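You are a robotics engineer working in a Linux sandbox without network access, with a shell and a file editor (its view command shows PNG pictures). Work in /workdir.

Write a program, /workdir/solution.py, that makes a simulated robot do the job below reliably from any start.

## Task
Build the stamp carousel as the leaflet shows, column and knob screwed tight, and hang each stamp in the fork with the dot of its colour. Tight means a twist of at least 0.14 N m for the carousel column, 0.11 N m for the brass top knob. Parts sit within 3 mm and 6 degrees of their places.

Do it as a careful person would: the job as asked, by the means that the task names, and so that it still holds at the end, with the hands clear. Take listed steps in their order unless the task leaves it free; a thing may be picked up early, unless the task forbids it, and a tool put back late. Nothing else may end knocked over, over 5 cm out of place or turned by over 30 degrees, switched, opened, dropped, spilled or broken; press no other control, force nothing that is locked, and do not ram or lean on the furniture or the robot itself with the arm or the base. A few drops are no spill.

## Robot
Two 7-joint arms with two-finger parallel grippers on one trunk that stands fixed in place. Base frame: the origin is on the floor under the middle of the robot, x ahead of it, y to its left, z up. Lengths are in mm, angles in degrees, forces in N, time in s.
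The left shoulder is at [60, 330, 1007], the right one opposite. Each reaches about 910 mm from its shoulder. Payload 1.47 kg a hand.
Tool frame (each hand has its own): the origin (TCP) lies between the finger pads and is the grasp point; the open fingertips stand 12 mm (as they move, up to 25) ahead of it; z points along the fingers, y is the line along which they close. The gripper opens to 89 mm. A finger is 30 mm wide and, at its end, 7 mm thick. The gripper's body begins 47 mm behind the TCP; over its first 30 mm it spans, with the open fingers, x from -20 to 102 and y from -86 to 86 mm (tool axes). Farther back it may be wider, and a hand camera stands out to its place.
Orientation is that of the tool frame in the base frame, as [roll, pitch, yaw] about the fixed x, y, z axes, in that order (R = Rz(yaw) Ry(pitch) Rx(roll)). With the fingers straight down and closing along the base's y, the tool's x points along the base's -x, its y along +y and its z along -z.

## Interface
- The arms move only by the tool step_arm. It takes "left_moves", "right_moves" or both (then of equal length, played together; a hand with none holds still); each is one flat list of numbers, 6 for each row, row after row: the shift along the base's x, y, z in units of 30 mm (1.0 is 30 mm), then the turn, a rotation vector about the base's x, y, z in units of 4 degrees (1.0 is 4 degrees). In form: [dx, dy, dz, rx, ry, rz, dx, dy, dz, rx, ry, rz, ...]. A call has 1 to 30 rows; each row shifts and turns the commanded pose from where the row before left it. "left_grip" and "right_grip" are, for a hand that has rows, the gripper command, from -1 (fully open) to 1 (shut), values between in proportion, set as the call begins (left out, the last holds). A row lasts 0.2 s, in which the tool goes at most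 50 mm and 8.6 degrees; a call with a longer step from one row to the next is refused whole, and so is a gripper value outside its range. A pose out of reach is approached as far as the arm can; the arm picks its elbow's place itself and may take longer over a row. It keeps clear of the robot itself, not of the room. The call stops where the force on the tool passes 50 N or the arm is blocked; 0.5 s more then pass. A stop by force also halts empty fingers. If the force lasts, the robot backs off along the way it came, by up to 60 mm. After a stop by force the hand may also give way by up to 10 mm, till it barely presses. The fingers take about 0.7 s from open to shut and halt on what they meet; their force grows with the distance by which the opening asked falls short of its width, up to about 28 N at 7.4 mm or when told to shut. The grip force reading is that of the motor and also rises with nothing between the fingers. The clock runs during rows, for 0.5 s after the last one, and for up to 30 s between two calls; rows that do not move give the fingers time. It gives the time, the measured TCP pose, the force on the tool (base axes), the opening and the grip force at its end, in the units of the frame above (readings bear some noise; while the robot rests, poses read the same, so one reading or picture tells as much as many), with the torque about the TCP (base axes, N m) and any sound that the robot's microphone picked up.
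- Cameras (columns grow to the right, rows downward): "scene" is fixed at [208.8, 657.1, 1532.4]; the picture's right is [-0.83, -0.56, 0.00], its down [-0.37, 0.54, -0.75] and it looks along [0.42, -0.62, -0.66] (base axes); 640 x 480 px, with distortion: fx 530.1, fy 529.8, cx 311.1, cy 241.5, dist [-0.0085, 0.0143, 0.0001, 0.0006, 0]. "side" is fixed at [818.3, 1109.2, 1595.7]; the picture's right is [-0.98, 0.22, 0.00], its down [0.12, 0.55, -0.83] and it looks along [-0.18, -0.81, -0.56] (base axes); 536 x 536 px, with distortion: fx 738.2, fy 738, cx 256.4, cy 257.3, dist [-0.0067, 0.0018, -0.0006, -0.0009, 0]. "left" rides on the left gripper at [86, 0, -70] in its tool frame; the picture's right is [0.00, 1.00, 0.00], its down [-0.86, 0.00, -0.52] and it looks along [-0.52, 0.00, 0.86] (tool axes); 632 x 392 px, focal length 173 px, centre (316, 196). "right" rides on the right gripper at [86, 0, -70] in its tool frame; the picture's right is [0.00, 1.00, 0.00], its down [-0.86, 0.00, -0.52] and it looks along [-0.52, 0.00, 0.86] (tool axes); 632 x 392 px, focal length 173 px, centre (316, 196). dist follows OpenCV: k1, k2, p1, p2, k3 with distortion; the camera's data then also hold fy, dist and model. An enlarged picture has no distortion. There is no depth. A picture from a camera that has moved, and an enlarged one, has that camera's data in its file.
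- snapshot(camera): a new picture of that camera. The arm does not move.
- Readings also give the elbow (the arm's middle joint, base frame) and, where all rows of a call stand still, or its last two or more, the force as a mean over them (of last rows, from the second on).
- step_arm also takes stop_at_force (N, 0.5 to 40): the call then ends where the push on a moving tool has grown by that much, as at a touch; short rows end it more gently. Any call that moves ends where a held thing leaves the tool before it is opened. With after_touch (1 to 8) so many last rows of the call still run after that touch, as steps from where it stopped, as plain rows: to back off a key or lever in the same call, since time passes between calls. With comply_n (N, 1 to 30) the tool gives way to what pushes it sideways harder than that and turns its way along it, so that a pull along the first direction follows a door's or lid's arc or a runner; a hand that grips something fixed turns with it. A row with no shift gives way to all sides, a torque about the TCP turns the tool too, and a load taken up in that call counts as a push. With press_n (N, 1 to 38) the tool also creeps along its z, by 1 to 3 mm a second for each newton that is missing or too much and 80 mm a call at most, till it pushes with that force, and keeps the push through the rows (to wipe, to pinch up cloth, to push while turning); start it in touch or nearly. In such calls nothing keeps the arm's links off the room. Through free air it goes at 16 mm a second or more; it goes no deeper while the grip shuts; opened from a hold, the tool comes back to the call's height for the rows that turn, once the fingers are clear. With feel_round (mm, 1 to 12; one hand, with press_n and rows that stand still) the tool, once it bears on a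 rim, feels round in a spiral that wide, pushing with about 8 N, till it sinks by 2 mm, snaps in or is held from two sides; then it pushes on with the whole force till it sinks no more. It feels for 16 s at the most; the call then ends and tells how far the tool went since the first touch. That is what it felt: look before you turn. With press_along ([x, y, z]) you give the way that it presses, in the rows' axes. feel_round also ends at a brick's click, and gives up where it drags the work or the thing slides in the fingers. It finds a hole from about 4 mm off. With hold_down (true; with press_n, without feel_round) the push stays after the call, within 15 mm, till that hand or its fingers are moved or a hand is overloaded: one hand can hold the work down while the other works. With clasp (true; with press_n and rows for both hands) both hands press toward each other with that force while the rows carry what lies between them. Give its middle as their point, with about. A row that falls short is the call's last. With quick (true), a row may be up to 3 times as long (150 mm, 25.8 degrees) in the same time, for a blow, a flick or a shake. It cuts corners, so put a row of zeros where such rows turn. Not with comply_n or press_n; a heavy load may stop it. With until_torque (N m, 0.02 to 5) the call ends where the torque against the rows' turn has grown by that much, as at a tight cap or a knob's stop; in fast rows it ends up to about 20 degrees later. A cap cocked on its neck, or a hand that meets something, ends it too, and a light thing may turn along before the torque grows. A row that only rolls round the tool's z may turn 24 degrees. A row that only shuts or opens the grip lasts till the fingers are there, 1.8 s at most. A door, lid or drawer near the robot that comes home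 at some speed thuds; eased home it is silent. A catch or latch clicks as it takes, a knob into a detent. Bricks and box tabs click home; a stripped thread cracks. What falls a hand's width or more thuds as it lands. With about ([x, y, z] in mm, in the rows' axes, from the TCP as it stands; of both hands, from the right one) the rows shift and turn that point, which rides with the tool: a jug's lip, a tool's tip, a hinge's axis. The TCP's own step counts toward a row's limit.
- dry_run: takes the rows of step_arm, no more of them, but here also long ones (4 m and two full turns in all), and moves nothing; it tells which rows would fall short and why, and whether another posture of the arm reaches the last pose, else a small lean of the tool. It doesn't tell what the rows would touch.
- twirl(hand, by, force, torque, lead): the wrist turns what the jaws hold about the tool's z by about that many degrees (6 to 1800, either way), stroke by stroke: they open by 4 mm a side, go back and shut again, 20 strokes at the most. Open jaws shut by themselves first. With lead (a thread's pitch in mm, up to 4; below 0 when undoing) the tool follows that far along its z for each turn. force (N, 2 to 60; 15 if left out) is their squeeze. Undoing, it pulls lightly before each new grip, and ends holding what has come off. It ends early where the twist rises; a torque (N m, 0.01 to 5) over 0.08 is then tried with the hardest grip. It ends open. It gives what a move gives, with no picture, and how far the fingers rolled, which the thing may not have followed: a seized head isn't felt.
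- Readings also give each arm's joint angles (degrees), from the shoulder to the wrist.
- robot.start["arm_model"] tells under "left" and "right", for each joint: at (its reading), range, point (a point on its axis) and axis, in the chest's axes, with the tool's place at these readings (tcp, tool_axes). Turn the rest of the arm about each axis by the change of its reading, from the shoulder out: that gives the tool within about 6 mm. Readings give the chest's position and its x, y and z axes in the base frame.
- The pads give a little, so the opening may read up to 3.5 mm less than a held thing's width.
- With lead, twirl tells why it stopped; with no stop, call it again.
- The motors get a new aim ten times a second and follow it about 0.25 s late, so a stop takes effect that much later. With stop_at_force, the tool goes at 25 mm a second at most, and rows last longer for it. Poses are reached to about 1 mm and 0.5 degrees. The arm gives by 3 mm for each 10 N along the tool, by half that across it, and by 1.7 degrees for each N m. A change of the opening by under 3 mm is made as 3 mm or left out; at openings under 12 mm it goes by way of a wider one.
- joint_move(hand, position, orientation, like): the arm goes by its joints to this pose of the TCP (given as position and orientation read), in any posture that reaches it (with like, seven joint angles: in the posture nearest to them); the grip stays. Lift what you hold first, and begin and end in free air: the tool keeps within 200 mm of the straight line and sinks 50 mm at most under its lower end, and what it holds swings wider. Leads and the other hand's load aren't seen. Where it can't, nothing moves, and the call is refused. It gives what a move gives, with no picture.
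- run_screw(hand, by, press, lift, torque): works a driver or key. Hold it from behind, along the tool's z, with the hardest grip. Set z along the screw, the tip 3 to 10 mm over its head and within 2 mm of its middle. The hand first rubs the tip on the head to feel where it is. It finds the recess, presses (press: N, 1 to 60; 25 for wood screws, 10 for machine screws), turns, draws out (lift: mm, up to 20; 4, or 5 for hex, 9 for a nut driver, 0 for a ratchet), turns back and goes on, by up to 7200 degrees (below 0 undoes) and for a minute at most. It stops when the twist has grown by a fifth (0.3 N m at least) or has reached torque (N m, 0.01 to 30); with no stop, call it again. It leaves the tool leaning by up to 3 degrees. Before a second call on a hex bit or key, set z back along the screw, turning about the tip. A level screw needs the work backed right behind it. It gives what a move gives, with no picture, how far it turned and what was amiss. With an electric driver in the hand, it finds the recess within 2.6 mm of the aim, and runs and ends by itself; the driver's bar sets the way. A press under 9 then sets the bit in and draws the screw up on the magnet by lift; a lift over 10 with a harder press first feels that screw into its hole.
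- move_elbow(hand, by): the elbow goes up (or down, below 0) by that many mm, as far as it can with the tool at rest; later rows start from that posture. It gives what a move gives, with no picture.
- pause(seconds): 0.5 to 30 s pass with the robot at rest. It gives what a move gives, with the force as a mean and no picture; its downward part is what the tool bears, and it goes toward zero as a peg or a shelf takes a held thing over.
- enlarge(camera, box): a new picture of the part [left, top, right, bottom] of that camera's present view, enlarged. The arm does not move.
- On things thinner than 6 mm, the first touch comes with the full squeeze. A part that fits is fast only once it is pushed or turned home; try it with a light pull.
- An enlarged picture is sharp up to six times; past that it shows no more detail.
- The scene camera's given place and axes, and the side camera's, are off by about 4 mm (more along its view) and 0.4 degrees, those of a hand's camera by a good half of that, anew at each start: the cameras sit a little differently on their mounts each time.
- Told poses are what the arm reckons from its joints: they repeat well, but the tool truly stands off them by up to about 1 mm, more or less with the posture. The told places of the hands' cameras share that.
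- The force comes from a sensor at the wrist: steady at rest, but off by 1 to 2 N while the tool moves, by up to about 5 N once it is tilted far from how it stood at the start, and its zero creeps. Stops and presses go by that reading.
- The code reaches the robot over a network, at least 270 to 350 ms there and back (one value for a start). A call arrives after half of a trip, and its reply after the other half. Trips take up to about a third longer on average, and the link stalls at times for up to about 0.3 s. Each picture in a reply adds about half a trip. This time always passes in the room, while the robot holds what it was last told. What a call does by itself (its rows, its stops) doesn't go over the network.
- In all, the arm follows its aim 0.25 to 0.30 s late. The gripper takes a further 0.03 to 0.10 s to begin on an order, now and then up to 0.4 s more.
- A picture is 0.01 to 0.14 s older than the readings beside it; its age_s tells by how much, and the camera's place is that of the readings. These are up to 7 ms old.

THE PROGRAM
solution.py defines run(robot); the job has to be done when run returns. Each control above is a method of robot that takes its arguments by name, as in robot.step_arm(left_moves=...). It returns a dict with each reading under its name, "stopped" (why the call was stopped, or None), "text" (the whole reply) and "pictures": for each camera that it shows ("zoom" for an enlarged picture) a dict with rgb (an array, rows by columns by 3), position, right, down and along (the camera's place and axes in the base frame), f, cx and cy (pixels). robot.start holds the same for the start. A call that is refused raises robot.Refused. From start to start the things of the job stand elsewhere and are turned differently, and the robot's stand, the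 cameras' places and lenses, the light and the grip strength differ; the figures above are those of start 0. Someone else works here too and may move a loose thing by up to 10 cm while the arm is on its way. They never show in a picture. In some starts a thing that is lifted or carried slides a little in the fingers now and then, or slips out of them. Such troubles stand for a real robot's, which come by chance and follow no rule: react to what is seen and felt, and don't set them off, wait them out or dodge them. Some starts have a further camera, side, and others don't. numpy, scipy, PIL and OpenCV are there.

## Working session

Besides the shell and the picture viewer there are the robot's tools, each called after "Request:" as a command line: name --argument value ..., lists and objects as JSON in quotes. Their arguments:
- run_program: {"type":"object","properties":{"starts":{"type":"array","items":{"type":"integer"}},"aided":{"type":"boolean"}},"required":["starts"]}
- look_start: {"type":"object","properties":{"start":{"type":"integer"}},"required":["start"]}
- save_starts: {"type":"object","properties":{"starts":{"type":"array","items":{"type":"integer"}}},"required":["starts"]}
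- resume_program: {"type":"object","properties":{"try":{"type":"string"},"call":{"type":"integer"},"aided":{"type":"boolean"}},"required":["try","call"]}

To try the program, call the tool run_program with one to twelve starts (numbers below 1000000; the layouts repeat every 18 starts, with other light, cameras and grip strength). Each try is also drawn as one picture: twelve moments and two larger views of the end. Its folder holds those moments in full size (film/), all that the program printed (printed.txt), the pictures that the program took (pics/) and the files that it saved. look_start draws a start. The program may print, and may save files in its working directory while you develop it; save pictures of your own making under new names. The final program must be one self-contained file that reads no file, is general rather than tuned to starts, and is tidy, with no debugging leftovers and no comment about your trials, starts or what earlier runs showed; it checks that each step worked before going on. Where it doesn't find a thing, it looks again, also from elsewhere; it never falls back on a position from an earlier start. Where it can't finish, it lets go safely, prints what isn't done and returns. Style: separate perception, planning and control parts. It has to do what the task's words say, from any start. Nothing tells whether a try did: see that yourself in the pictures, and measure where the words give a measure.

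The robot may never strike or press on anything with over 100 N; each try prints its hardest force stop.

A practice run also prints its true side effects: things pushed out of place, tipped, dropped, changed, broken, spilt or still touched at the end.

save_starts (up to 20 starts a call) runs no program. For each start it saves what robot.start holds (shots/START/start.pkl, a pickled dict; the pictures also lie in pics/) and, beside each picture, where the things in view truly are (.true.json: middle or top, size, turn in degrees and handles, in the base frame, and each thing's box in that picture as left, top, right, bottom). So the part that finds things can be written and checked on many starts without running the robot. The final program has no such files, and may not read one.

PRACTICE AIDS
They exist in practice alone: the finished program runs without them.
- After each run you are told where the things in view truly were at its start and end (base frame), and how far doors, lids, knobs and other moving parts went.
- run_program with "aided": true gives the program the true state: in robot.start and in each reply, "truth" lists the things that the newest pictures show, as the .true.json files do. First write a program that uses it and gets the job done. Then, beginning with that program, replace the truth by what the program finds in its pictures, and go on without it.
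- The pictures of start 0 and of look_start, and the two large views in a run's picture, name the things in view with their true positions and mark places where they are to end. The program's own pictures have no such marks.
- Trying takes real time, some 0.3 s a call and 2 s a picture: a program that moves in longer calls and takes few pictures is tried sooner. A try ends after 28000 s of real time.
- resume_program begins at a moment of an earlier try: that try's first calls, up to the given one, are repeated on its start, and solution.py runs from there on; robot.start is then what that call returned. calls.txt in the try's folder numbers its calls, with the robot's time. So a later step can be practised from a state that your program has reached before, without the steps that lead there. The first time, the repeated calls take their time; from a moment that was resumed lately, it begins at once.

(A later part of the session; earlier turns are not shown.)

```bash
cd /workdir && cat src/p2_perception.py
```

```text
# ======================================================================================
# Perception: the parts' outlines are matched with the hand cameras' pictures
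# ======================================================================================

# Log(red / green), log(blue / green) and log brightness, each as a difference from the table's.
PAINTS = {"red": (1.59, 0.03, -1.0), "yellow": (0.2, -1.96, -0.6), "green": (-1.03, -0.84, -1.0),
          "blue": (-0.42, 1.18, -0.8), "purple": (0.52, 1.16, -0.65), "black": (-0.05, 0.1, -1.2),
          "brass": (0.32, -1.02, -0.7)}


def ramp(value, zero, one):
    return np.clip((value - zero) / (one - zero), 0, 1)


def sample(image, pixels):
    """The image's values at these (column, row) positions."""
    flat = pixels.reshape(-1, 2).astype(np.float32)
    count = len(flat)
    grid = np.concatenate([flat, np.zeros((1024 - count % 1024, 2), np.float32)]).reshape(-1, 1024, 2)
    values = cv2.remap(image, grid, None, cv2.INTER_LINEAR, borderMode=cv2.BORDER_REPLICATE)
    return values.reshape(-1, *image.shape[2:])[:count].reshape(pixels.shape[:-1] + image.shape[2:])


class Camera:
    """What is learnt about a hand camera: its error on the mount, and the table's colour in it."""

    def __init__(self):
        self.error = np.eye(4)
        self.table_tint = np.zeros(3, np.float32)


class View:
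    """The geometry of what a hand camera sees from one pose."""

    def __init__(self, camera, tool, opening, load=None):
        self.camera, self.tool, self.opening, self.load = camera, tool, int(round(opening)), load
        self.size, self.focal, self.centre = PICTURE, FOCAL, np.array(PICTURE) / 2

    @property
    def eye(self):
        return self.tool @ CAMERA_MOUNT @ self.camera.error

    def project(self, points, eye=None):
        local = carry(inverse(self.eye if eye is None else eye), points)
        return local[..., :2] / np.maximum(local[..., 2:], 1.0) * self.focal + self.centre - 0.5

    def scale(self, points):
        """Pixels for each mm at these points."""
        return self.focal / np.maximum(carry(inverse(self.eye), points)[..., 2], 20.0)

    def cover(self, scene, subject):
        """For each pixel, the height below which the subject may be hidden by something else."""
        shapes = [(np.inf, carry(self.tool, solid.corners)) for solid in finger_solids(self.opening)]
        if self.load and self.load[0] is not subject:
            part, grasp = self.load
            shapes += [(np.inf, carry(self.tool @ grasp, solid.corners)) for solid in part.solids]
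        for part in scene.placed(without=[subject]):
            corners = [carry(part.pose, solid.corners) for solid in part.solids]
            shapes += [(points[:, 2].max(), points) for points in corners]
        heights = np.zeros(self.size[::-1], np.float32)
        for top, points in sorted(shapes, key=lambda shape: shape[0]):
            points = points[carry(inverse(self.eye), points)[:, 2] > 10]
            if len(points) > 2:
                hull = cv2.convexHull(self.project(points).round().astype(np.int32))
                cv2.fillConvexPoly(heights, hull, float(min(top, 5000.0)))
        rim = 2 * int(1 + self.focal / FOCAL) + 1
        heights = cv2.dilate(heights, np.ones((rim, rim), np.uint8))
        heights[:3], heights[-3:], heights[:, :3], heights[:, -3:] = (5000.0,) * 4
        return heights

    def shows(self, cover, points):
        return sample(cover, self.project(points)) < points[..., 2] + 2.0


class Picture(View):
    """A view with its image."""

    def __init__(self, camera, data, opening, load=None):
        left, _, right = np.linalg.svd(np.array([data["right"], data["down"], data["along"]], float).T)
        eye = np.eye(4)
        eye[:3, :3], eye[:3, 3] = left @ right, data["position"]
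        super().__init__(camera, eye @ inverse(CAMERA_MOUNT), opening, load)
        self.size, self.focal = data["rgb"].shape[1::-1], data["f"]
        self.centre = np.array([data["cx"], data["cy"]], float)
        self.image = cv2.GaussianBlur(data["rgb"].astype(np.float32), (0, 0), 0.9)
        logs = np.log(self.image + 6)
        self.tints = np.dstack([logs[..., 0] - logs[..., 1], logs[..., 2] - logs[..., 1], logs.mean(2)])
        self.likenesses, self.fields = {}, {}

    def edges(self, blur):
        """For each pixel: the doubled direction across its edge, from 0 long (grain) to 1 (a clear edge)."""
        if blur not in self.fields:
            logs = cv2.GaussianBlur(np.log(self.image + 6), (0, 0), 0.7 * blur - 0.6)
            dx, dy = blur * cv2.Sobel(logs, -1, 1, 0), blur * cv2.Sobel(logs, -1, 0, 1)
            xx, yy, xy = [cv2.GaussianBlur((a * b).sum(2), (0, 0), blur) for a, b in ((dx, dx), (dy, dy), (dx, dy))]
            field = np.dstack([xx - yy, 2 * xy])
            size = np.linalg.norm(field, axis=2) + 1e-9
            grain = np.sqrt(np.median(xx + yy)) + 0.005
            self.fields[blur] = (field * (ramp(np.sqrt(size) / grain, 0.7, 3.0) / size)[..., None]).astype(np.float32)
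        return self.fields[blur]

    def likeness(self, paint):
        """How well each pixel agrees with a paint, from 0 to 1."""
        if paint not in self.likenesses:
            red, blue, light = np.moveaxis(self.tints - self.camera.table_tint, 2, 0)
            chroma = np.hypot(red, blue)
            if paint == "black":
                like = ramp(light, -0.45, -0.85) * ramp(chroma, 0.5, 0.3)
            elif paint == "grey":
                like = ramp(blue, 0.03, 0.08) * ramp(chroma, 0.4, 0.25) * ramp(light, -0.9, -0.6)
            elif paint == "steel":
                like = ramp(chroma, 0.35, 0.2) * ramp(light, -1.3, -0.9)
            elif paint == "any":
                like = np.ones_like(red)
            else:
                tint = PAINTS[paint]
                off = np.abs(wrap(np.degrees(np.arctan2(blue, red) - np.arctan2(tint[1], tint[0]))))
                spread = 6 if paint in ("yellow", "brass") else 12
                like = ramp(off, 2 * spread, spread) * ramp(chroma / np.hypot(*tint[:2]), 0.2, 0.45)
            self.likenesses[paint] = like.astype(np.float32)
        return self.likenesses[paint]


def learn_table_tint(pictures):
    """The table fills most of the middle of the work area, so the median there is its colour."""
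    grid = np.stack(np.meshgrid(np.arange(520, 700, 6), np.arange(-300, 400, 6), TABLE), -1).reshape(-1, 3)
    tints = []
    for picture in pictures:
        pixels = picture.project(grid)
        tints.append(sample(picture.tints, pixels[((pixels > 0) & (pixels < picture.size)).all(1)]))
    pictures[0].camera.table_tint = np.median(np.concatenate(tints), 0)


def outline(view, solids, pose, spacing):
    """Points of the part along its outline (own frame), and the outward normals in the picture."""
    eye = inverse(view.eye) @ pose
    corners = [solid.corners[carry(eye, solid.corners)[:, 2] > 20] for solid in solids]
    rings = []
    for points in corners:
        if len(points) > 2:
            pixels = view.project(carry(pose, points))
            order = cv2.convexHull(pixels.astype(np.float32), returnPoints=False).ravel()
            along = np.roll(pixels[order], -1, 0) - pixels[order]
            length = np.linalg.norm(along, axis=1) + 1e-9
            rings.append((points[order], pixels[order], np.c_[along[:, 1], -along[:, 0]] / length[:, None], length))
    found, normals = [np.zeros((0, 3))], [np.zeros((0, 2))]
    for points, _, normal, length in rings:
        length = length / view.scale(carry(pose, points)).mean()
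        walked = np.r_[0, np.cumsum(length)]
        stops = np.arange(spacing / 2, min(walked[-1], 4000), spacing)
        side = np.searchsorted(walked, stops) - 1
        share = ((stops - walked[side]) / length[side])[:, None]
        rim = points[side] * (1 - share) + np.roll(points, -1, 0)[side] * share
        pixels, free = view.project(carry(pose, rim)), np.ones(len(rim), bool)
        for other, their_pixels, their_normal, _ in rings:
            if other is not points and len(rim):
                free &= (pixels @ their_normal.T - (their_pixels * their_normal).sum(1)).max(1) > 1
        found.append(rim[free])
        normals.append(normal[side][free])
    return np.concatenate(found), np.concatenate(normals)


class Look:
    """Some pictures, prepared for finding and measuring one part in them."""

    def __init__(self, scene, part, pictures):
        self.part, self.pictures = part, pictures
        self.covers = [picture.cover(scene, part) for picture in pictures]

    def __iter__(self):
        return zip(self.pictures, self.covers)

    def match(self, pose, shifts, slack):
        """For the pose moved by each shift: the share of its outline near an edge of its paint."""
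        part, paint = self.part, self.part.paint
        total, count = np.zeros(len(shifts)), np.zeros(len(shifts))
        for picture, cover in self:
            rim, normals = outline(picture, part.solids, pose, 3.0 + part.radius / 12)
            if not len(rim):
                continue
            points = carry(pose, rim) + shifts[:, None]
            pixels = picture.project(points)
            step = np.maximum(slack * picture.scale(carry(pose, rim)), 1.5)[:, None] * normals
            inner, outer = sample(picture.image, pixels - step), sample(picture.image, pixels + step)
            contrast = np.linalg.norm(inner - outer, axis=-1) / np.exp(picture.camera.table_tint[2])
            like = picture.likeness(paint)
            edge = ramp(contrast, 0.04, 0.2) * sample(like, pixels - step)
            if paint != "steel":
                edge *= 1 - 0.8 * sample(like, pixels + step)
            seen = sample(cover, pixels) < points[..., 2] + 2.0
            total += (edge * seen).sum(1)
            count += seen.sum(1)
        return total / (count + 10)

    def traces(self, picture, pose):
        """The lines by which the part is measured: points (own frame), normals, and the paint within."""
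        part = self.part
        groups = [(part.marks, "any" if part.name == "wheel" else part.paint)]
        groups += [([face], "any") for face in part.faces]
        return [(*outline(picture, solids, pose, 1.5 + part.radius / 60), paint) for solids, paint in groups]

    def clarity(self, pose, shifts=np.zeros((1, 3))):
        """For the pose moved by each shift: the share of its lines that lie right on sharp edges."""
        total, count = np.zeros(len(shifts)), np.zeros(len(shifts))
        for picture, cover in self:
            blur = int(np.clip(picture.scale(carry(pose, (0, 0, self.part.height / 2))) / 2.2 + 0.5, 1, 3))
            for rim, normals, paint in self.traces(picture, pose):
                if len(rim):
                    points = carry(pose, rim) + shifts[:, None]
                    pixels = picture.project(points)
                    doubled = np.c_[normals[:, 0] ** 2 - normals[:, 1] ** 2, 2 * normals[:, 0] * normals[:, 1]]
                    edge = ramp((sample(picture.edges(blur), pixels) * doubled).sum(-1), 0.3, 0.9)
                    edge *= 0.2 + 0.8 * sample(picture.likeness(paint), pixels - 2.5 * blur * normals)
                    seen = sample(cover, pixels) < points[..., 2] + 2.0
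                    total += (edge * seen).sum(1)
                    count += seen.sum(1)
        return total / (count + 10)

    def painted(self, points):
        """For each point: in what share of the pictures that show it there is the part's paint."""
        total, count = np.zeros(len(points)), np.zeros(len(points))
        for picture, cover in self:
            seen = picture.shows(cover, points)
            total += seen * sample(picture.likeness(self.part.paint), picture.project(points))
            count += seen
        return total / np.maximum(count, 1)

    def search(self, stances, area, step, core):
        """Likely (score, pose) pairs, the best first, for the part in these stances with its origin in the area."""
        found, cell = [], 90.0
        offsets = np.arange(-cell / 2, cell / 2, step)
        shifts = np.stack(np.meshgrid(offsets, offsets, 0.0), -1).reshape(-1, 3)
        for x in np.arange(area[0], area[1], cell) + cell / 2:
            for y in np.arange(area[2], area[3], cell) + cell / 2:
                within = shifts[(shifts[:, 0] + x <= area[1]) & (shifts[:, 1] + y <= area[3])]
                for stance in stances:
                    pose = frame((x, y, 0)) @ stance
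                    likely = within[self.painted(carry(pose, core) + within) > 0.45]
                    if len(likely):
                        scores = self.match(pose, likely, max(2.0, 0.75 * step))
                        found.append((scores.max(), frame(likely[scores.argmax()]) @ pose))
        return sorted(found, key=lambda option: -option[0])

    def fit(self, pose, doubt, basis=None, reach=4.0, mount=None):
        """Pull the outline onto the edges. Doubt: how far each of the six motions of the basis may go.

        With mount (the same six for the camera), the camera's error is fitted along and kept."""
        basis = frame(pose[:3, 3]) if basis is None else basis
        doubt = np.r_[doubt, np.zeros(6) if mount is None else mount]
        free = np.flatnonzero(doubt)
        camera, error = self.pictures[0].camera, self.pictures[0].camera.error
        motion = np.zeros(12)

        def moved(by):
            return basis @ nudge(by[:6]) @ inverse(basis) @ pose

        def across(picture, rim, normals, by):
            eye = picture.eye if mount is None else picture.tool @ CAMERA_MOUNT @ error @ nudge(by[6:])
            return (picture.project(carry(moved(by), rim), eye) * normals).sum(1)

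        for span in np.geomspace(reach, min(reach, 0.8), 6):
            slopes, misses, weights = [np.zeros((0, len(free)))], [[]], [[]]
            for picture, cover in self:
                for rim, normals, paint in self.traces(picture, moved(motion)):
                    seen = picture.shows(cover, carry(moved(motion), rim))
                    if seen.sum() < 5:
                        continue
                    rim, normals = rim[seen], normals[seen]
                    points = carry(moved(motion), rim)
                    scale = picture.scale(points)
                    miss, weight = nearest_edges(picture, paint, picture.project(points), normals, span * scale)
                    now = across(picture, rim, normals, motion)
                    slope = [across(picture, rim, normals, motion + 0.01 * np.eye(12)[k]) - now for k in free]
                    slopes.append(np.array(slope).T / 0.01 / scale[:, None])
                    misses.append(miss / scale)
                    weights.append(weight)
            slope, miss, weight = np.concatenate(slopes), np.concatenate(misses), np.concatenate(weights)
            change, prior = np.zeros(len(free)), 1 / doubt[free] ** 2
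            for _ in range(6):
                trust = weight / (1 + ((miss - slope @ change) / (span / 4)) ** 2) / 0.5 ** 2
                change = np.linalg.solve(slope.T @ (slope * trust[:, None]) + np.diag(prior),
                                         slope.T @ (trust * miss) - prior * motion[free])
            motion[free] += change
            if mount is not None:
                camera.error = error @ nudge(motion[6:])
        return moved(motion)


def nearest_edges(picture, paint, pixels, normals, spans):
    """Along each normal: how many pixels off the likeliest edge lies, and a weight for it."""
    spans = np.maximum(spans, 2.0)
    ticks = np.linspace(-1.5, 1.5, 37)
    line = pixels[:, None] + (spans[:, None] * ticks)[..., None] * normals[:, None]
    aside = 1.5 * np.c_[-normals[:, 1], normals[:, 0]][:, None]
    profile = sum(sample(picture.image, line + k * aside) for k in (-1, 0, 1)) / 3
    jump = np.linalg.norm(profile[:, 6:] - profile[:, :-6], axis=2) / np.exp(picture.camera.table_tint[2])
    like = sample(picture.likeness(paint), line - 1.5 * normals[:, None])[:, :-6]
    ticks = ticks[3:-3]
    peaks = (jump[:, 1:-1] >= jump[:, :-2]) & (jump[:, 1:-1] >= jump[:, 2:])
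    merit = (np.sqrt(jump) * (0.15 + like) * np.exp(-ticks ** 2))[:, 1:-1] * peaks
    best, rows = merit.argmax(1) + 1, np.arange(len(pixels))
    before, peak, after = jump[rows, best - 1], jump[rows, best], jump[rows, best + 1]
    between = np.clip(0.5 * (before - after) / np.minimum(before - 2 * peak + after, -1e-9), -1, 1)
    weight = ramp(peak, 0.01, 0.1) * (0.15 + 0.85 * like[rows, best]) * peaks.any(1)
    return (ticks[best] + between * (ticks[1] - ticks[0])) * spans, weight


def around(place, radius):
    return place[0] - radius, place[0] + radius, place[1] - radius, place[1] + radius


def grid(radius, step):
    ticks = np.arange(-radius, radius + step / 2, step)
    return np.stack(np.meshgrid(ticks, ticks, 0.0), -1).reshape(-1, 3)


def best_turn(rate, pose, yaws, shifts):
    """The best (score, pose) by this rating among these turns about the upright and these shifts."""
    options = []
    for yaw in yaws:
        turn = frame(pose[:3, 3], yaw) @ frame(-pose[:3, 3]) @ pose
        scores = rate(turn, shifts)
        options.append((scores.max(), frame(shifts[scores.argmax()]) @ turn))
    return max(options, key=lambda option: option[0])


def find_leaflet(scene, pictures):
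    look = Look(scene, scene.leaflet, pictures)
    stances = [frame((0, 0, TABLE + 4), yaw, LEAFLET_LEAN) for yaw in (-6, -3, 0, 3, 6)]
    found = look.search(stances, (600, 950, -400, 400), 10.0, (0, 0, 6))
    if not found or found[0][0] < 0.3:
        return None
    _, pose = best_turn(partial(look.match, slack=3.0), found[0][1], np.arange(-3, 3.1, 0.75), grid(10, 2.5))
    return look.fit(pose, (5, 5, 0, 0, 0, 2))


def find_upright(scene, part, pictures, area):
    """The (score, pose) of a part that stands on the table, measured as well as the pictures allow."""
    look = Look(scene, part, pictures)
    is_disc = part in (scene.foot, scene.wheel)
    yaws = (0, 45, 90, 135) if part in scene.stamps else (0,)
    core = (45, 0, 3) if is_disc else (0, 0, part.grip_height)
    found = look.search([frame((0, 0, TABLE), yaw) for yaw in yaws], area, 6.0 if is_disc else 3.0, core)
    if not found:
        return 0.0, None
    count, shifts = (12, grid(24, 1.0)) if part.paint == "steel" else (2, grid(6, 1.0))
    options = [best_turn(look.clarity, pose, part.yaws, shifts) for _, pose in found[:count]]
    _, pose = max(options, key=lambda option: option[0])
    pose = look.fit(pose, (3, 3, 0, 0, 0, 8 if len(part.yaws) > 1 else 0), reach=2.0)
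    return look.clarity(pose)[0], pose


def label_evidence(scene, stamp, pictures, pose):
    """Above zero if the label is on the -y face of a stamp at this pose, below zero if on the other."""
    evidence = 0.0
    for picture, cover in Look(scene, stamp, pictures):
        for side in (-1, 1):
            face = carry(pose, [(x, 10.5 * side, z) for x in np.linspace(-14, 14, 9) for z in (7, 10, 13)])
            sight = picture.eye[:3, 3] - face.mean(0)
            facing = side * pose[:3, 1] @ sight / np.linalg.norm(sight)
            seen = picture.shows(cover, face)
            painted = sample(picture.likeness(stamp.paint), picture.project(face))
            evidence += side * ramp(facing, 0.25, 0.5) * np.mean(seen * (2 * painted - 1.2))
    return float(evidence)


def read_dots(scene, pictures):
    """Which colour belongs to which fork, and the worst misfit of a dot's colour."""
    wheel, tints = scene.wheel, []
    look = Look(scene, wheel, pictures)
    for k in range(6):
        spot = carry(wheel.pose, DOT_RING * heading(60 * k) + grid(2, 2) + (0, 0, PLATE))
        seen = [sample(picture.tints, picture.project(spot))[picture.shows(cover, spot)]
                - picture.camera.table_tint for picture, cover in look]
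        seen = np.concatenate(seen)
        tints.append(np.median(seen, 0) if len(seen) else np.zeros(3))
    misfit = np.linalg.norm((np.array(tints)[:, None] - [PAINTS[c] for c in COLOURS]) * (1, 1, 0.4), axis=2)
    dots, colours = linear_sum_assignment(misfit ** 2)
    return {COLOURS[c]: 60.0 * k for k, c in zip(dots, colours)}, misfit[dots, colours].max()
```

```bash
cd /workdir && cat src/p3_planning.py
```

```text
# ======================================================================================
# Planning: reach, clearance, routes, viewpoints, grasps and resting spots
# ======================================================================================

UP = np.array([0.0, 0.0, 1.0])
WRIST_BACK, WRIST_ASIDE, UPPER_ARM, FOREARM, REACH = 246.4, 76.0, 297.6, 351.2, 640.0
AMPLE = 30.0                    # clearances are counted up to this
LEANS = (0, 10, 20, 30, 40)
SPINS = np.arange(0, 360, 15)
ENTRY_RING, ENTRY_LIFT = 100.0, 10.0    # where a stamp begins its way into the fork


def unit(vectors):
    return vectors / (np.linalg.norm(vectors, axis=-1, keepdims=True) + 1e-9)


def dot(a, b):
    return (a * b).sum(-1, keepdims=True)


class Posture:
    """The arm's shape at a stack of hand poses, with the elbow up."""

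    def __init__(self, hand, poses):
        tool = tool_frame(poses)
        along = tool[:, :3, 2]
        flange = tool[:, :3, 3] - WRIST_BACK * along - SHOULDERS[hand]
        forearm = unit(flange * (1, 1, 0)) - 0.05 * UP
        for _ in range(3):
            outward = unit(forearm - dot(forearm, along) * along)
            wrist = flange - WRIST_ASIDE * outward
            span = np.linalg.norm(wrist, axis=1, keepdims=True)
            bend = np.arccos(np.clip((FOREARM ** 2 + span ** 2 - UPPER_ARM ** 2) / (2 * FOREARM * span), -1, 1))
            pitch = np.arcsin(wrist[:, 2:] / span) - bend - np.radians(12.75)
            level = unit(wrist * (1, 1, 0))
            forearm = level * np.cos(pitch) + UP * np.sin(pitch)
        self.span, self.level, self.forearm, self.wrist = span[:, 0], level, forearm, wrist + SHOULDERS[hand]
        self.wrist_bend = np.degrees(np.arccos(np.clip(dot(forearm, along)[:, 0], -1, 1)))
        self.wrist_roll = np.degrees(np.arccos(np.clip(dot(outward, tool[:, :3, 0])[:, 0], -1, 1)))
        bent_to = unit(along - dot(along, forearm) * forearm)
        overhand = dot(bent_to, level * np.sin(pitch) - UP * np.cos(pitch))[:, 0] > 0.2
        self.regular = (self.wrist_bend > 14) & overhand & (self.span > 280)
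        self.reachable = self.regular & (self.span < REACH) & (self.wrist_roll < 150)

    @property
    def strain(self):
        return (2 * ramp(self.span, REACH - 25, REACH) + 2 * ramp(self.wrist_roll, 100, 150)
                + self.wrist_roll / 180 + 2 * ramp(self.wrist_bend, 30, 14))


def bearing(hand, place):
    return np.degrees(np.arctan2(place[1] - SHOULDERS[hand][1], place[0] - SHOULDERS[hand][0]))


def unwound(hand, q):
    """The same pose with its azimuth within half a turn of the arm's own direction."""
    toward = bearing(hand, q)
    return np.r_[q[:3], toward + wrap(q[3] - toward), q[4]]


def within_reach(hand, poses):
    """The poses drawn toward the shoulder by as much as they lie out of reach."""
    poses = np.array(poses, float)
    for _ in range(3):
        posture = Posture(hand, poses)
        poses[:, :3] -= posture.level * 1.05 * np.maximum(posture.span - REACH, 0)[:, None]
    return poses


def clearance(scene, hand, poses, opening, load=None, without=()):
    """For each pose: the least gap between hand, forearm or load and all that stands about."""
    skin = hand_skin(int(round(opening)))
    if load:
        skin = np.concatenate([skin, carry(load[1], load[0].skin)])
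    posture = Posture(hand, poses)
    forearm = posture.wrist[:, None] - posture.forearm[:, None] * np.arange(0, 240, 30)[:, None]
    points = np.concatenate([carry(tool_frame(poses), skin), forearm], 1)
    girth = np.tile(np.r_[np.zeros(len(skin)), np.full(forearm.shape[1], 58.0)], len(poses))
    owner = np.repeat(np.arange(len(poses)), points.shape[1])
    points = points.reshape(-1, 3)
    bottom = points[:, 2] - girth
    gaps = np.minimum(bottom.reshape(len(poses), -1).min(1) - scene.floor(), AMPLE)
    for part in scene.placed(without):
        corners = carry(part.pose, np.concatenate([solid.corners for solid in part.bulk]))
        low, high = corners.min(0) - AMPLE, corners.max(0) + AMPLE
        near = np.flatnonzero(bottom < high[2])
        for axis in (1, 0):
            along = points[near, axis]
            near = near[(along + girth[near] > low[axis]) & (along - girth[near] < high[axis])]
        if len(near):
            local = carry(inverse(part.pose), points[near])
            np.minimum.at(gaps, owner[near], np.min([s.distance(local) for s in part.bulk], 0) - girth[near])
    wall = (scene.wall() - points[:, 0] - girth).reshape(len(poses), -1).min(1)
    return np.minimum(gaps, wall)


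def measure(poses, stride, swing):
    """The length walked along these poses, in steps of so many mm or degrees."""
    steps = np.diff(poses, axis=0)
    lengths = np.maximum(np.linalg.norm(steps[:, :3], axis=1) / stride, np.hypot(steps[:, 3], steps[:, 4]) / swing)
    return np.r_[0, np.cumsum(lengths + 1e-9)]


def resample(poses, walked, stops):
    return np.stack([np.interp(stops, walked, column) for column in np.transpose(poses)], -1)


def plan_route(scene, hand, start, goal, opening, load=None):
    """Poses from start to goal: up, across and down, where possible over all the loose things."""
    goal = unwound(hand, goal)
    skin = hand_skin(int(round(opening)))
    if load:
        skin = np.concatenate([skin, carry(load[1], load[0].skin)])
    hang = start[2] - carry(tool_frame(start), skin)[:, 2].min()
    is_far = np.linalg.norm(goal[:2] - start[:2]) > 40
    wanted = min(20.0, clearance(scene, hand, np.array([start, goal]), opening, load).min() - 1)
    routes = []
    for rise, inward in itertools.product((0, 25, 50, 80, 120, 170, 230), (0, 90, 180)):
        height = max(start[2], goal[2]) + rise
        above = [np.r_[q[:2], height, q[3:]] for q in (start, goal)]
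        middle = shifted((above[0] + above[1]) / 2, (-inward, 0, 0))
        corners = np.array([start, above[0], middle, above[1], goal])
        too_low = max(0.0, scene.tallest_loose() + 15 + hang - height) * is_far
        routes.append((measure(corners, 1, np.inf)[-1] + 4 * too_low, corners))
    if not is_far:
        routes.append((0.0, np.array([start, goal])))
    best = (-np.inf, None)
    for _, corners in sorted(routes, key=lambda route: route[0]):
        walked = measure(corners, 9, 4)
        poses = resample(corners, walked, np.linspace(0, walked[-1], int(walked[-1]) + 3))
        poses[1:-1] = within_reach(hand, poses[1:-1])
        if Posture(hand, poses[1:-1]).regular.all():
            gap = clearance(scene, hand, poses[1:-1], opening, load).min()
            if gap >= wanted:
                return poses
            best = max(best, (gap, poses), key=lambda option: option[0])
    if best[0] < min(4.0, wanted):
        raise Trouble("there is no free way for the %s hand" % hand)
    return best[1]


def plan_viewpoint(scene, hand, view, part, wish, distance, tilts=None, sight=None):
    """A hand pose from which the camera sees the part well, turned much as the wished pose is.

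    The sight, if given, is the wished direction of the part in the picture (down, right)."""
    targets = carry(part.pose, np.concatenate([solid.corners[::7] for solid in part.marks]))
    middle = (targets.min(0) + targets.max(0)) / 2
    options = np.array(list(itertools.product(
        (0, -25, 25, -50, 50, -90, 90, -130, 130), tilts or (wish[4],), (1, 1.2, 1.45, 1.8),
        (-36, -26, -14, 0), (0, -20, 20, -40, 40))), float)
    turn, tilt, far, down, right = options.T
    poses = np.c_[np.zeros((len(options), 3)), wish[3] + turn, tilt]
    eyes = tool_frame(poses) @ CAMERA_MOUNT
    rays = unit(np.c_[np.tan(np.radians(right)), np.tan(np.radians(down)), np.ones(len(options))])
    rays = np.einsum("nij,nj->ni", eyes[:, :3, :3], rays)
    poses[:, :3] = middle - distance * far[:, None] * rays - eyes[:, :3, 3]
    posture = Posture(hand, poses)
    cost = np.abs(turn) / 25 + np.abs(tilt - wish[4]) / 10 + 6 * (far - 1) + posture.strain / 2
    if sight is None:
        cost += 12 * (1 + rays[:, 2]) + np.abs(right) / 20
    else:
        cost += np.hypot(down - sight[0], right - sight[1]) / 10
    order = [k for k in np.argsort(cost) if posture.reachable[k]]
    best = (np.inf, None)
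    for first in range(0, len(order), 30):
        batch = order[first:first + 30]
        for k, gap in zip(batch, clearance(scene, hand, poses[batch], view.opening, view.load)):
            if cost[k] >= best[0]:
                return best[1]
            if gap > 15:
                trial = View(view.camera, tool_frame(poses[k]), view.opening, view.load)
                hidden = 1 - trial.shows(trial.cover(scene, part), targets).mean()
                best = min(best, (cost[k] + 20 * hidden, poses[k]), key=lambda option: option[0])
    if best[1] is None:
        raise Trouble("the %s hand can't get a view of the %s" % (hand, part.name))
    return best[1]


def plan_label_view(scene, hand, view, stamp):
    """A hand pose from which the camera faces one of the stamp's long sides."""
    middle, poses, costs = stamp.place + 10 * UP, [], []
    for side, swing, slope, distance, turn, tilt in itertools.product(
            (-90, 90), (0, -35, 35), (45, 55), (220, 290), range(-120, 121, 30), (0, 20, 35)):
        ray = heading(yaw_of(stamp.pose) + side + swing) * np.cos(np.radians(slope)) + UP * np.sin(np.radians(slope))
        q = np.array([0, 0, 0, bearing(hand, middle) + turn, tilt])
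        eye = tool_frame(q) @ CAMERA_MOUNT
        sight = -ray @ eye[:3, :3]
        if sight[2] > 0.65 and -0.7 < sight[1] / sight[2] < 0.05:
            poses.append(shifted(q, middle + distance * ray - eye[:3, 3]))
            costs.append(abs(swing) / 35 + slope / 10 + distance / 70 + abs(turn) / 60 - 4 * sight[2])
    poses = np.array(poses)[np.argsort(costs)]
    poses = poses[Posture(hand, poses).reachable]
    for q in poses[clearance(scene, hand, poses, view.opening) > 20] if len(poses) else ():
        trial = View(view.camera, tool_frame(q), view.opening)
        if trial.shows(trial.cover(scene, stamp), carry(stamp.pose, stamp.solids[0].corners)).all():
            return q
    raise Trouble("the %s's label can't be seen" % stamp.name)


def opening_for(part):
    return part.width + 22.0


def hover_for(part):
    """How far over its grasp the hand waits and looks."""
    return part.height - part.lowest_tip + 28.0


def grasp_frame(part, lean, spin):
    """The part's frame in the tool's, held as deep as the fingertips' lower corner allows."""
    sine, cosine = np.sin(np.radians(lean)), np.cos(np.radians(lean))
    aside = -10 * sine
    depth = FINGERTIP - (part.grip_height - part.lowest_tip - (12 + aside) * sine) / cosine
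    tool = tool_frame((0, 0, part.grip_height, spin, lean)) @ frame((-aside, 0, -min(depth, FINGERTIP - 3)))
    return inverse(tool)


def holding_pose(part, pose, grasp):
    """The hand pose that brings the held part to this pose; exact at the point where it joins."""
    joint = np.array([0, 0, STAMP_HANG - 10 if part.name.endswith("stamp") else 0.0])
    q = tool_pose(pose @ inverse(grasp))
    return shifted(q, carry(pose, joint) - carry(tool_frame(q) @ grasp, joint))


def stage_costs(scene, hand, part, poses, stages, spare=0.0):
    """The cost of working at each pose, infinite where it can't be done.

    The stages are the shifts from the pose that the hand must reach too."""
    cost = (poses[:, 4] / 10) ** 2
    for shift in stages:
        posture = Posture(hand, poses + np.r_[shift, 0, 0])
        cost = cost + np.where(posture.reachable & (posture.span < REACH - spare), posture.strain / len(stages), np.inf)
    for shift in stages:
        alive = np.flatnonzero(np.isfinite(cost))
        if len(alive):
            gaps = clearance(scene, hand, poses[alive] + np.r_[shift, 0, 0], opening_for(part), without=[part])
            cost[alive] += np.where(gaps > 1.0 + spare / 8, ramp(gaps, 20, 0) * 4 / len(stages), np.inf)
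    return cost


def grasp_costs(scene, hand, part, pose, stages, leans=LEANS, spare=0.0):
    """stage_costs for each lean (rows) and spin (columns) of the hand on the part at this pose."""
    cost = np.full((len(LEANS), len(SPINS)), np.inf)
    for row, lean in enumerate(LEANS):
        if lean in leans:
            poses = np.array([tool_pose(pose @ inverse(grasp_frame(part, lean, spin))) for spin in SPINS])
            cost[row] = stage_costs(scene, hand, part, poses, stages, spare)
    return cost


def table_costs(scene, hand, part, pose, spare=0.0):
    return grasp_costs(scene, hand, part, pose, [0 * UP, hover_for(part) * UP], spare=spare)


def entry_shift(scene, seat):
    """From a stamp's seat to where it begins its way in."""
    return unit((seat[:3, 3] - scene.wheel.place) * (1, 1, 0)) * (ENTRY_RING - FORK_RING) + ENTRY_LIFT * UP


def seat_costs(scene, hand, part, seat=None, spare=0.0):
    seat = scene.seat(part) if seat is None else seat
    if part in scene.stamps:
        stages = [0 * UP, entry_shift(scene, seat), 35 * UP]
        return grasp_costs(scene, hand, part, seat, stages, LEANS[:4], spare)
    stages = [0 * UP, (40 if part is scene.wheel else 22) * UP]
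    return grasp_costs(scene, hand, part, seat, stages, LEANS[:3] if part is scene.wheel else (0,), spare)


def free_spots(scene, part):
    """Places for the part amid the others, where the table surely is; the nearest come first."""
    others = scene.placed(without=[part, scene.leaflet])
    low, high = scene.table_span
    spots = np.array(list(itertools.product(np.arange(low[0], high[0], 22), np.arange(low[1], high[1], 22), [TABLE])))
    room = np.min([np.linalg.norm(spots[:, :2] - other.place[:2], axis=1) - other.radius for other in others], 0)
    room = np.minimum(room, np.linalg.norm(spots[:, :2] - scene.foot.place[:2], axis=1) - 105)
    room = np.minimum(room, -carry(inverse(frame(scene.leaflet.place, yaw_of(scene.leaflet.pose))), spots)[:, 0])
    order = np.argsort(np.linalg.norm(spots - scene.foot.place, axis=1))
    return spots[order][room[order] > part.radius + 25]


class Transfer:
    """One carry: which hand takes the part how, and the pose at which it lets go."""

    def __init__(self, hand, lean, spin, target, is_final):
        self.hand, self.lean, self.spin, self.target, self.is_final = hand, lean, spin, target, is_final


def turn_table(first, second):
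    """Costs of two works with one grasp, by (lean, spin at the first, turn of the part between)."""
    return np.stack([first + np.roll(second, -k, 1) for k in range(len(SPINS))], -1)


def cheapest(costs, hands):
    """(cost, hand, lean, spin, turn) of the least entry among the hands' turn tables."""
    index = np.unravel_index(np.argmin(costs), costs.shape)
    return costs[index], hands[index[0]], LEANS[index[1]], SPINS[index[2]], SPINS[index[3]]


def plan_transfer(scene, part, turn_costs, bias, aside=False):
    """The next carry of a part: to its seat if one grasp does for both ends, else to a spot between.

    turn_costs rates each turn of the part on its seat, bias each (hand, lean, spin). With aside,
    the part only has to get away from the foot."""
    hands = list(SHOULDERS)
    takes = [table_costs(scene, hand, part, part.pose) + bias[k] for k, hand in enumerate(hands)]
    best = (np.inf, None)
    if not aside:
        seat = scene.seat(part)
        puts = [seat_costs(scene, hand, part) for hand in hands]
        cost, hand, lean, spin, turn = cheapest(np.array(list(map(turn_table, takes, puts))) + turn_costs, hands)
        best = (cost, Transfer(hand, lean, spin, seat @ frame(yaw=turn), True))
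    usable = 0
    for spot in free_spots(scene, part):
        if best[0] < 18 + usable / 3 or usable == 30:
            break
        rests = [table_costs(scene, hand, part, frame(spot), spare=8.0) for hand in hands]
        costs = np.array(list(map(turn_table, takes, rests)))
        if not aside:
            onward = np.array(list(map(turn_table, puts, rests))).min((0, 1, 2))
            costs = costs + np.min([np.roll(onward, k) + turn_costs[k] for k in range(len(SPINS))], 0)
        cost, hand, lean, spin, turn = cheapest(costs, hands)
        usable += np.isfinite(cost)
        if cost + 14 < best[0]:
            best = (cost + 14, Transfer(hand, lean, spin, frame(spot, turn), False))
    if not np.isfinite(best[0]):
        raise Trouble("no grasp can bring the %s to its place" % part.name)
    return best[1]


def plan_rest(scene, hand, part, grasp):
    """A pose on the table at which the hand can put down what it holds."""
    best = (np.inf, None)
    for count, spot in enumerate(free_spots(scene, part)):
        poses = np.array([holding_pose(part, frame(spot, yaw), grasp) for yaw in SPINS])
        costs = stage_costs(scene, hand, part, poses, [0 * UP, hover_for(part) * UP], 8.0) + count / 10
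        best = min(best, (costs.min(), frame(spot, SPINS[costs.argmin()])), key=lambda option: option[0])
    if not np.isfinite(best[0]):
        raise Trouble("there is no room to put down the " + part.name)
    return best[1]


def wheel_turn_costs(scene):
    """For each turn of the wheel on the column: how awkward the stamps' carries would then be."""
    bare = Scene()
    bare.leaflet.pose, bare.wheel.pose, bare.is_surveyed = scene.leaflet.pose, scene.seat(scene.wheel), True
    bare.forks, total = {COLOURS[0]: 0.0}, np.zeros(len(SPINS))
    takes = {stamp: [table_costs(bare, hand, stamp, stamp.pose) for hand in SHOULDERS]
             for stamp in scene.stamps if stamp.pose is not None}
    for k, direction in enumerate(SPINS):
        bare.forks[COLOURS[0]] = direction
        puts = np.array([seat_costs(bare, hand, bare.stamps[0]) for hand in SHOULDERS])
        for stamp in takes:
            turn = (k - int(scene.forks[stamp.paint] // 15)) % len(SPINS)
            total[turn] += min((puts + takes[stamp]).min(), puts.min() + 16, 40)
    return (total - total.min()) / 3


def plan_screwing(scene, part, hand_now):
    """The hand and the upright pose on the part's axis from which to screw it."""
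    options = []
    for hand in SHOULDERS:
        q = tool_pose(part.pose @ inverse(grasp_frame(part, 0, 0)))
        q[3:] = bearing(hand, q), 0.0
        poses = np.array([q + (0, 0, 0, turn, 0) for turn in range(-135, 136, 45)])
        cost = stage_costs(scene, hand, part, poses, [0 * UP]).max()
        options.append((cost + 5 * (hand != hand_now), hand, q))
    cost, hand, q = min(options, key=lambda option: option[0])
    if not np.isfinite(cost):
        raise Trouble("no hand can stand upright over the " + part.name)
    return hand, q


def poke_pattern(step, rings):
    """Sideways offsets on a hexagonal grid, from the middle outward."""
    ticks = range(-rings, rings + 1)
    offsets = [step * (a * heading(0) + b * heading(60)) for a in ticks for b in ticks if abs(a + b) <= rings]
    return sorted(offsets, key=lambda offset: (round(np.linalg.norm(offset), 3), np.arctan2(offset[1], offset[0])))
```

```bash
cd /workdir && cat src/p4_control.py; cat dev/hooks.py
```

```text
# ======================================================================================
# Control: one arm's moves, grips and pictures
# ======================================================================================

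STILL = [0.0] * 6


class Dropped(Trouble):
    """The held part has left the fingers."""


class Arm:
    def __init__(self, robot, hand, readings):
        self.robot, self.hand, self.readings = robot, hand, readings
        self.camera = Camera()
        self.load = None        # (part, its frame in the tool's) while something is held
        model = robot.start["arm_model"][hand]
        self.roll_sense = np.sign(np.dot(model["axis"][6], model["tool_axes"][2]))

    def call(self, control, **arguments):
        try:
            reply = getattr(self.robot, control)(**arguments)
        except self.robot.Refused as refusal:
            raise Trouble("%s was refused: %s" % (control, refusal))
        self.readings.update(reply)
        return reply

    def reading(self, name):
        return np.array(self.readings[self.hand + "_" + name], float)

    @property
    def opening(self):
        return float(self.reading("width"))

    @property
    def tool(self):
        roll, pitch, yaw = self.reading("orientation")
        return frame(self.reading("position"), yaw, pitch, roll)

    @property
    def q(self):
        """The hand's pose, with the azimuth on the turn that the wrist's last joint is on."""
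        q = tool_pose(self.tool)
        guess = bearing(self.hand, q) - self.roll_sense * self.reading("joint angles")[6]
        q[3] = guess + wrap(q[3] - guess)
        return q

    @property
    def view(self):
        return View(self.camera, self.tool, self.opening, self.load)

    def play(self, poses, rests=2, **options):
        """Go through the poses, one a row. Returns why the move was stopped, or None."""
        tools = np.concatenate([self.tool[None], tool_frame(poses)])
        turns = Rotation.from_matrix(tools[1:, :3, :3] @ tools[:-1, :3, :3].transpose(0, 2, 1))
        rows = np.c_[np.diff(tools[:, :3, 3], axis=0) / 30, turns.as_rotvec(degrees=True) / 4].tolist()
        rows += [STILL] * rests
        for first in range(0, len(rows), 30):
            moves = {self.hand + "_moves": [value for row in rows[first:first + 30] for value in row]}
            stopped = self.call("step_arm", **moves, **options)["stopped"]
            self.check_load()
            if stopped:
                return stopped
        return None

    def check_load(self):
        if self.load and self.opening < self.load[0].width - 5:
            part, self.load = self.load[0], None
            part.pose = frame(self.reading("position") * (1, 1, 0) + TABLE * UP)
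            raise Dropped("the %s slipped out of the fingers" % part.name)

    def follow(self, route, stride=36.0):
        """Go along a route in free air, starting and ending softly."""
        walked = measure(route, stride, 7.0)
        count = int(np.ceil(walked[-1] + 1.5))
        pace = np.minimum(np.minimum(np.arange(1, count + 1), np.arange(count, 0, -1)) / 2.3, 1)
        stopped = self.play(resample(route, walked, walked[-1] * np.cumsum(pace) / pace.sum()))
        if stopped or np.linalg.norm(self.q[:3] - route[-1][:3]) > 6 or abs(wrap(self.q[3] - route[-1][3])) > 4:
            raise Trouble("the %s hand did not get there (%s)" % (self.hand, stopped))

    def line(self, goal, stride):
        start = self.q
        goal = np.r_[goal[:3], start[3] + wrap(goal[3] - start[3]), goal[4]]
        return np.linspace(start, goal, int(measure(np.array([start, goal]), stride, 5.0)[-1]) + 2)

    def move(self, goal, stride=20.0):
        self.follow(self.line(goal, stride), stride)

    def settle(self, goal, tolerance=0.2):
        """Take up what is left between the measured pose and the goal."""
        for _ in range(3):
            if np.linalg.norm(self.q[:3] - goal[:3]) < tolerance and np.abs(wrap(self.q[3:] - goal[3:])).max() < 0.15:
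                return
            self.play(self.line(goal, 10.0)[1:])

    def feel(self, goal, force=3.0, stride=1.0):
        """Move in a straight line until something is touched. Returns whether it was."""
        return bool(self.play(self.line(goal, stride)[1:], rests=0, stop_at_force=force))

    def set_fingers(self, opening):
        command = float(np.clip(1 - 2 * opening / 89, -1, 1))
        self.call("step_arm", **{self.hand + "_moves": STILL, self.hand + "_grip": command})

    def open(self, opening):
        self.load = None
        if abs(self.opening - opening) > 3:
            self.set_fingers(opening)

    def twist(self):
        """The torque on the tool about its own z."""
        return float(self.reading("wrist_torque") @ self.tool[:3, 2])

    def picture(self, points=None, box=None):
        """A picture enlarged on these points or on a box of the camera's view, else the whole view."""
        if points is not None:
            pixels = self.view.project(points)
            low, high = np.clip(pixels.min(0) - 6, 0, PICTURE), np.clip(pixels.max(0) + 6, 0, PICTURE)
            half = np.array(PICTURE) / 2 * max(((high - low) / PICTURE).max(), 1 / 6)
            middle = np.clip((low + high) / 2, half, PICTURE - half)
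            box = np.r_[middle - half, middle + half].round()
        if box is None:
            data = self.call("snapshot", camera=self.hand)["pictures"][self.hand]
        else:
            data = self.call("enlarge", camera=self.hand, box=[int(edge) for edge in box])["pictures"]["zoom"]
        self.check_load()
        return Picture(self.camera, data, self.opening, self.load)



# ======== DEV HOOKS ========
import pickle, time, os, traceback
np.set_printoptions(precision=2,suppress=True,linewidth=220)
_LOG=open('log.txt','w'); _S=dict(job=None,truth={},n=0,fit=0,t=0,depth=0)
def log(*a):
    print('%4d %6.1f'%(_S['n'],_S['t']),' '*_S['depth'],*a,file=_LOG); _LOG.flush()
_TN={'leaflet':'stamp carousel leaflet','foot':'iron carousel foot','wheel':'carousel wheel','column':'carousel column','knob':'brass top knob'}
def _err(part,pose):
    t=_S['truth'].get(_TN.get(part.name,part.name.replace('stamp','office stamp')))
    if not t or pose is None: return ''
    c=carry(pose,(0,0,part.height/2)); m=60 if part.name=='wheel' else 360
    y=((yaw_of(pose)-t['yaw']-(30 if m==60 else 0)+m/2)%m-m/2) if len(part.yaws)>1 else 0
    return 'ERR %s yaw %.1f tilt %s'%(c-t['centre'],y,t['tilt'])
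def _short(a):
    if isinstance(a,Part): return a.name
    if isinstance(a,Transfer): return 'T(%s lean %d spin %d %s %s)'%(a.hand,a.lean,a.spin,a.target[:3,3].round(),a.is_final)
    if isinstance(a,np.ndarray): return str(a[:3,3].round(1))+' %.1f/%.1f'%(yaw_of(a),lean_of(a)) if a.shape==(4,4) else (str(a.round(1)) if a.size<7 else '')
    if isinstance(a,(list,dict,Picture)): return ''
    if isinstance(a,tuple): return '('+','.join(_short(x) for x in a)+')'
    if isinstance(a,float): return '%.2f'%a
    return str(a)
def _trace(cls,name,post=None):
    f=getattr(cls,name)
    def g(self,*a,**k):
        log('>',name,*map(_short,a)); _S['depth']+=1
        try: r=f(self,*a,**k)
        finally: _S['depth']-=1
        x=post(self,a,r) if post else ''
        if r is not None and not isinstance(r,(Picture,list)) or x: log('<',name,_short(r),x)
        return r
    setattr(cls,name,g)
for _n in 'take_stock survey find read_label pick set_down fetch thread_on start_thread screw tighten clear_foot mount_wheel hang free_hand release'.split()+list(globals().get('_MORE',[])):
    if hasattr(Job,_n): _trace(Job,_n)
_trace(Job,'calibrate',lambda s,a,r:'cam %s %s foot %s'%(s.arm.camera.error[:3,3],Rotation.from_matrix(s.arm.camera.error[:3,:3]).as_rotvec(degrees=True),_err(s.scene.foot,s.scene.foot.pose)))
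_trace(Job,'measure_base',lambda s,a,r:_short(a[0].pose)+' '+_err(a[0],a[0].pose))
_ml=Job.measure_load
def _measure_load(s,*a,**k):
    part,g0=s.arm.load; r=_ml(s,*a,**k); g1=s.arm.load[1]; G=(0,0,part.grip_height)
    log('load',part.name,'d',carry(g1,G)-carry(g0,G),'rot',Rotation.from_matrix(g1[:3,:3]@g0[:3,:3].T).as_rotvec(degrees=True),'end',g1[:3,3]-g0[:3,3],'w',s.arm.opening,_err(part,s.arm.tool@g1)); return r
Job.measure_load=_measure_load
_fu=find_upright
def find_upright(scene,part,pictures,area):
    s,p=_fu(scene,part,pictures,area); log('seen',part.name,'%.2f'%s,_short(p) if p is not None else '',_err(part,p)); return s,p
_mt=Job.moved_things
def _moved(s):
    r=_mt(s)
    if r: log('MOVED?',[p.name for p in r])
    return r
Job.moved_things=_moved
_call=Arm.call
def _c(s,control,**k):
    r=_call(s,control,**k); _S['n']+=1; _S['t']=r.get('time',_S['t'])
    for t in r.get('truth') or []: _S['truth'][t['name']]=t
    if control not in('enlarge','snapshot'):
        o={a:b for a,b in k.items() if 'moves' not in a and a!='hand'}; n=len(k.get(s.hand+'_moves',[]))//6
        log('.',s.hand[0],control[:5],n,o or '',s.q.round(1),'F',s.reading('force'),'tw %.3f'%s.twist(),'w',s.opening,'el',s.reading('elbow')[2],'J',s.reading('joint angles')[[2,4,5,6]].round(),
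            *[(a,r[a]) for a in r if a in('fingers rolled',) or 'sound' in a or 'heard' in a],'STOP '+r['stopped'][:150] if r.get('stopped') else '')
    return r
Arm.call=_c
_pi=Picture.__init__
def _pinit(s,camera,data,*a,**k):
    _pi(s,camera,data,*a,**k); s.rgb=data['rgb']; s.n=_S['n']
Picture.__init__=_pinit
_fit=Look.fit
def _f(s,pose,*a,**k):
    r=_fit(s,pose,*a,**k); os.makedirs('fit',exist_ok=True); _S['fit']+=1
    if len(s.pictures)<3 or 'mount' in k:
      for pic,cover in s:
        im=(255*(pic.rgb[:,:,::-1]/255.)**(1/1.4)).astype(np.uint8).copy()
        for P,c in((pose,(0,0,255)),(r,(0,255,0))):
            pts=carry(P,outline(pic,s.part.marks,P,2.0)[0])
            if len(pts):
              for p in pic.project(pts[pic.shows(cover,pts)]): cv2.circle(im,(int(p[0]*16),int(p[1]*16)),12,c,-1,cv2.LINE_AA,4)
        cv2.imwrite('fit/%04d_%s.jpg'%(pic.n,s.part.name.split()[0]),im)
    return r
Look.fit=_f
def _dump(job,name):
    st=dict(scene=job.scene,cams={h:a.camera for h,a in job.arms.items()},loads={h:a.load for h,a in job.arms.items()},hand=job.arm and job.arm.hand)
    def plain(o):
        if isinstance(o,Part): return o.name
    d=dict(poses={p.name:(p.pose,p.mounted,p.label) for p in job.scene.parts},scene={k:v for k,v in job.scene.__dict__.items() if k in('forks','table_span','is_surveyed')},
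           cams={h:a.camera.__dict__ for h,a in job.arms.items()},loads={h:a.load and (a.load[0].name,a.load[1]) for h,a in job.arms.items()},hand=st['hand'],truth=_S['truth'])
    os.makedirs('st',exist_ok=True); pickle.dump(d,open('st/%s.pkl'%name,'wb'))
def _restore(job,f):
    d=pickle.load(open(f,'rb')); by={p.name:p for p in job.scene.parts}
    for n,(a,b,c) in d['poses'].items(): by[n].pose,by[n].mounted,by[n].label=a,b,c
    job.scene.__dict__.update(d['scene'])
    for h,a in job.arms.items():
        a.camera.__dict__.update(d['cams'][h]); a.load=d['loads'][h] and (by[d['loads'][h][0]],d['loads'][h][1])
    job.arm=d['hand'] and job.arms[d['hand']]
_ap=Arm.picture
def _pic(s,*a,**k):
    r=_ap(s,*a,**k); _dump(_S['job'],'p%04d'%_S['n']); return r
Arm.picture=_pic
_att=Job.attempt
def _attempt(s,step,*a,**k):
    _S['step']=_S.get('step',-1)+1
    if _RESUME and _S['step']<_RESUME[1]: return
    if _STOP is not None and _S['step']>=_STOP: raise Trouble('dev stop')
    _dump(s,'step%02d'%_S['step']); log('=== STEP',_S['step'],'call',_S['n'])
    return _att(s,step,*a,**k)
Job.attempt=_attempt
_print=print
def print(*a,**k):
    if 'file' not in k: log('PRINT',*a)
    _print(*a,**k)
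_ji=Job.__init__
def _jinit(s,robot):
    _ji(s,robot); _S['job']=s
    if _RESUME: _restore(s,'/workdir/runs/%s/st/step%02d.pkl'%_RESUME[:2]); _S['n']=_RESUME[2]
Job.__init__=_jinit
_run=run
def run(robot):
    for t in robot.start.get('truth') or []: _S['truth'][t['name']]=t
    t0=time.process_time()
    try: _run(robot)
    except Exception:
        log(traceback.format_exc()); _print(traceback.format_exc()[-400:])
    _print('end t=%.0f calls=%d cpu=%.0f'%(_S['t'],_S['n'],time.process_time()-t0))
```

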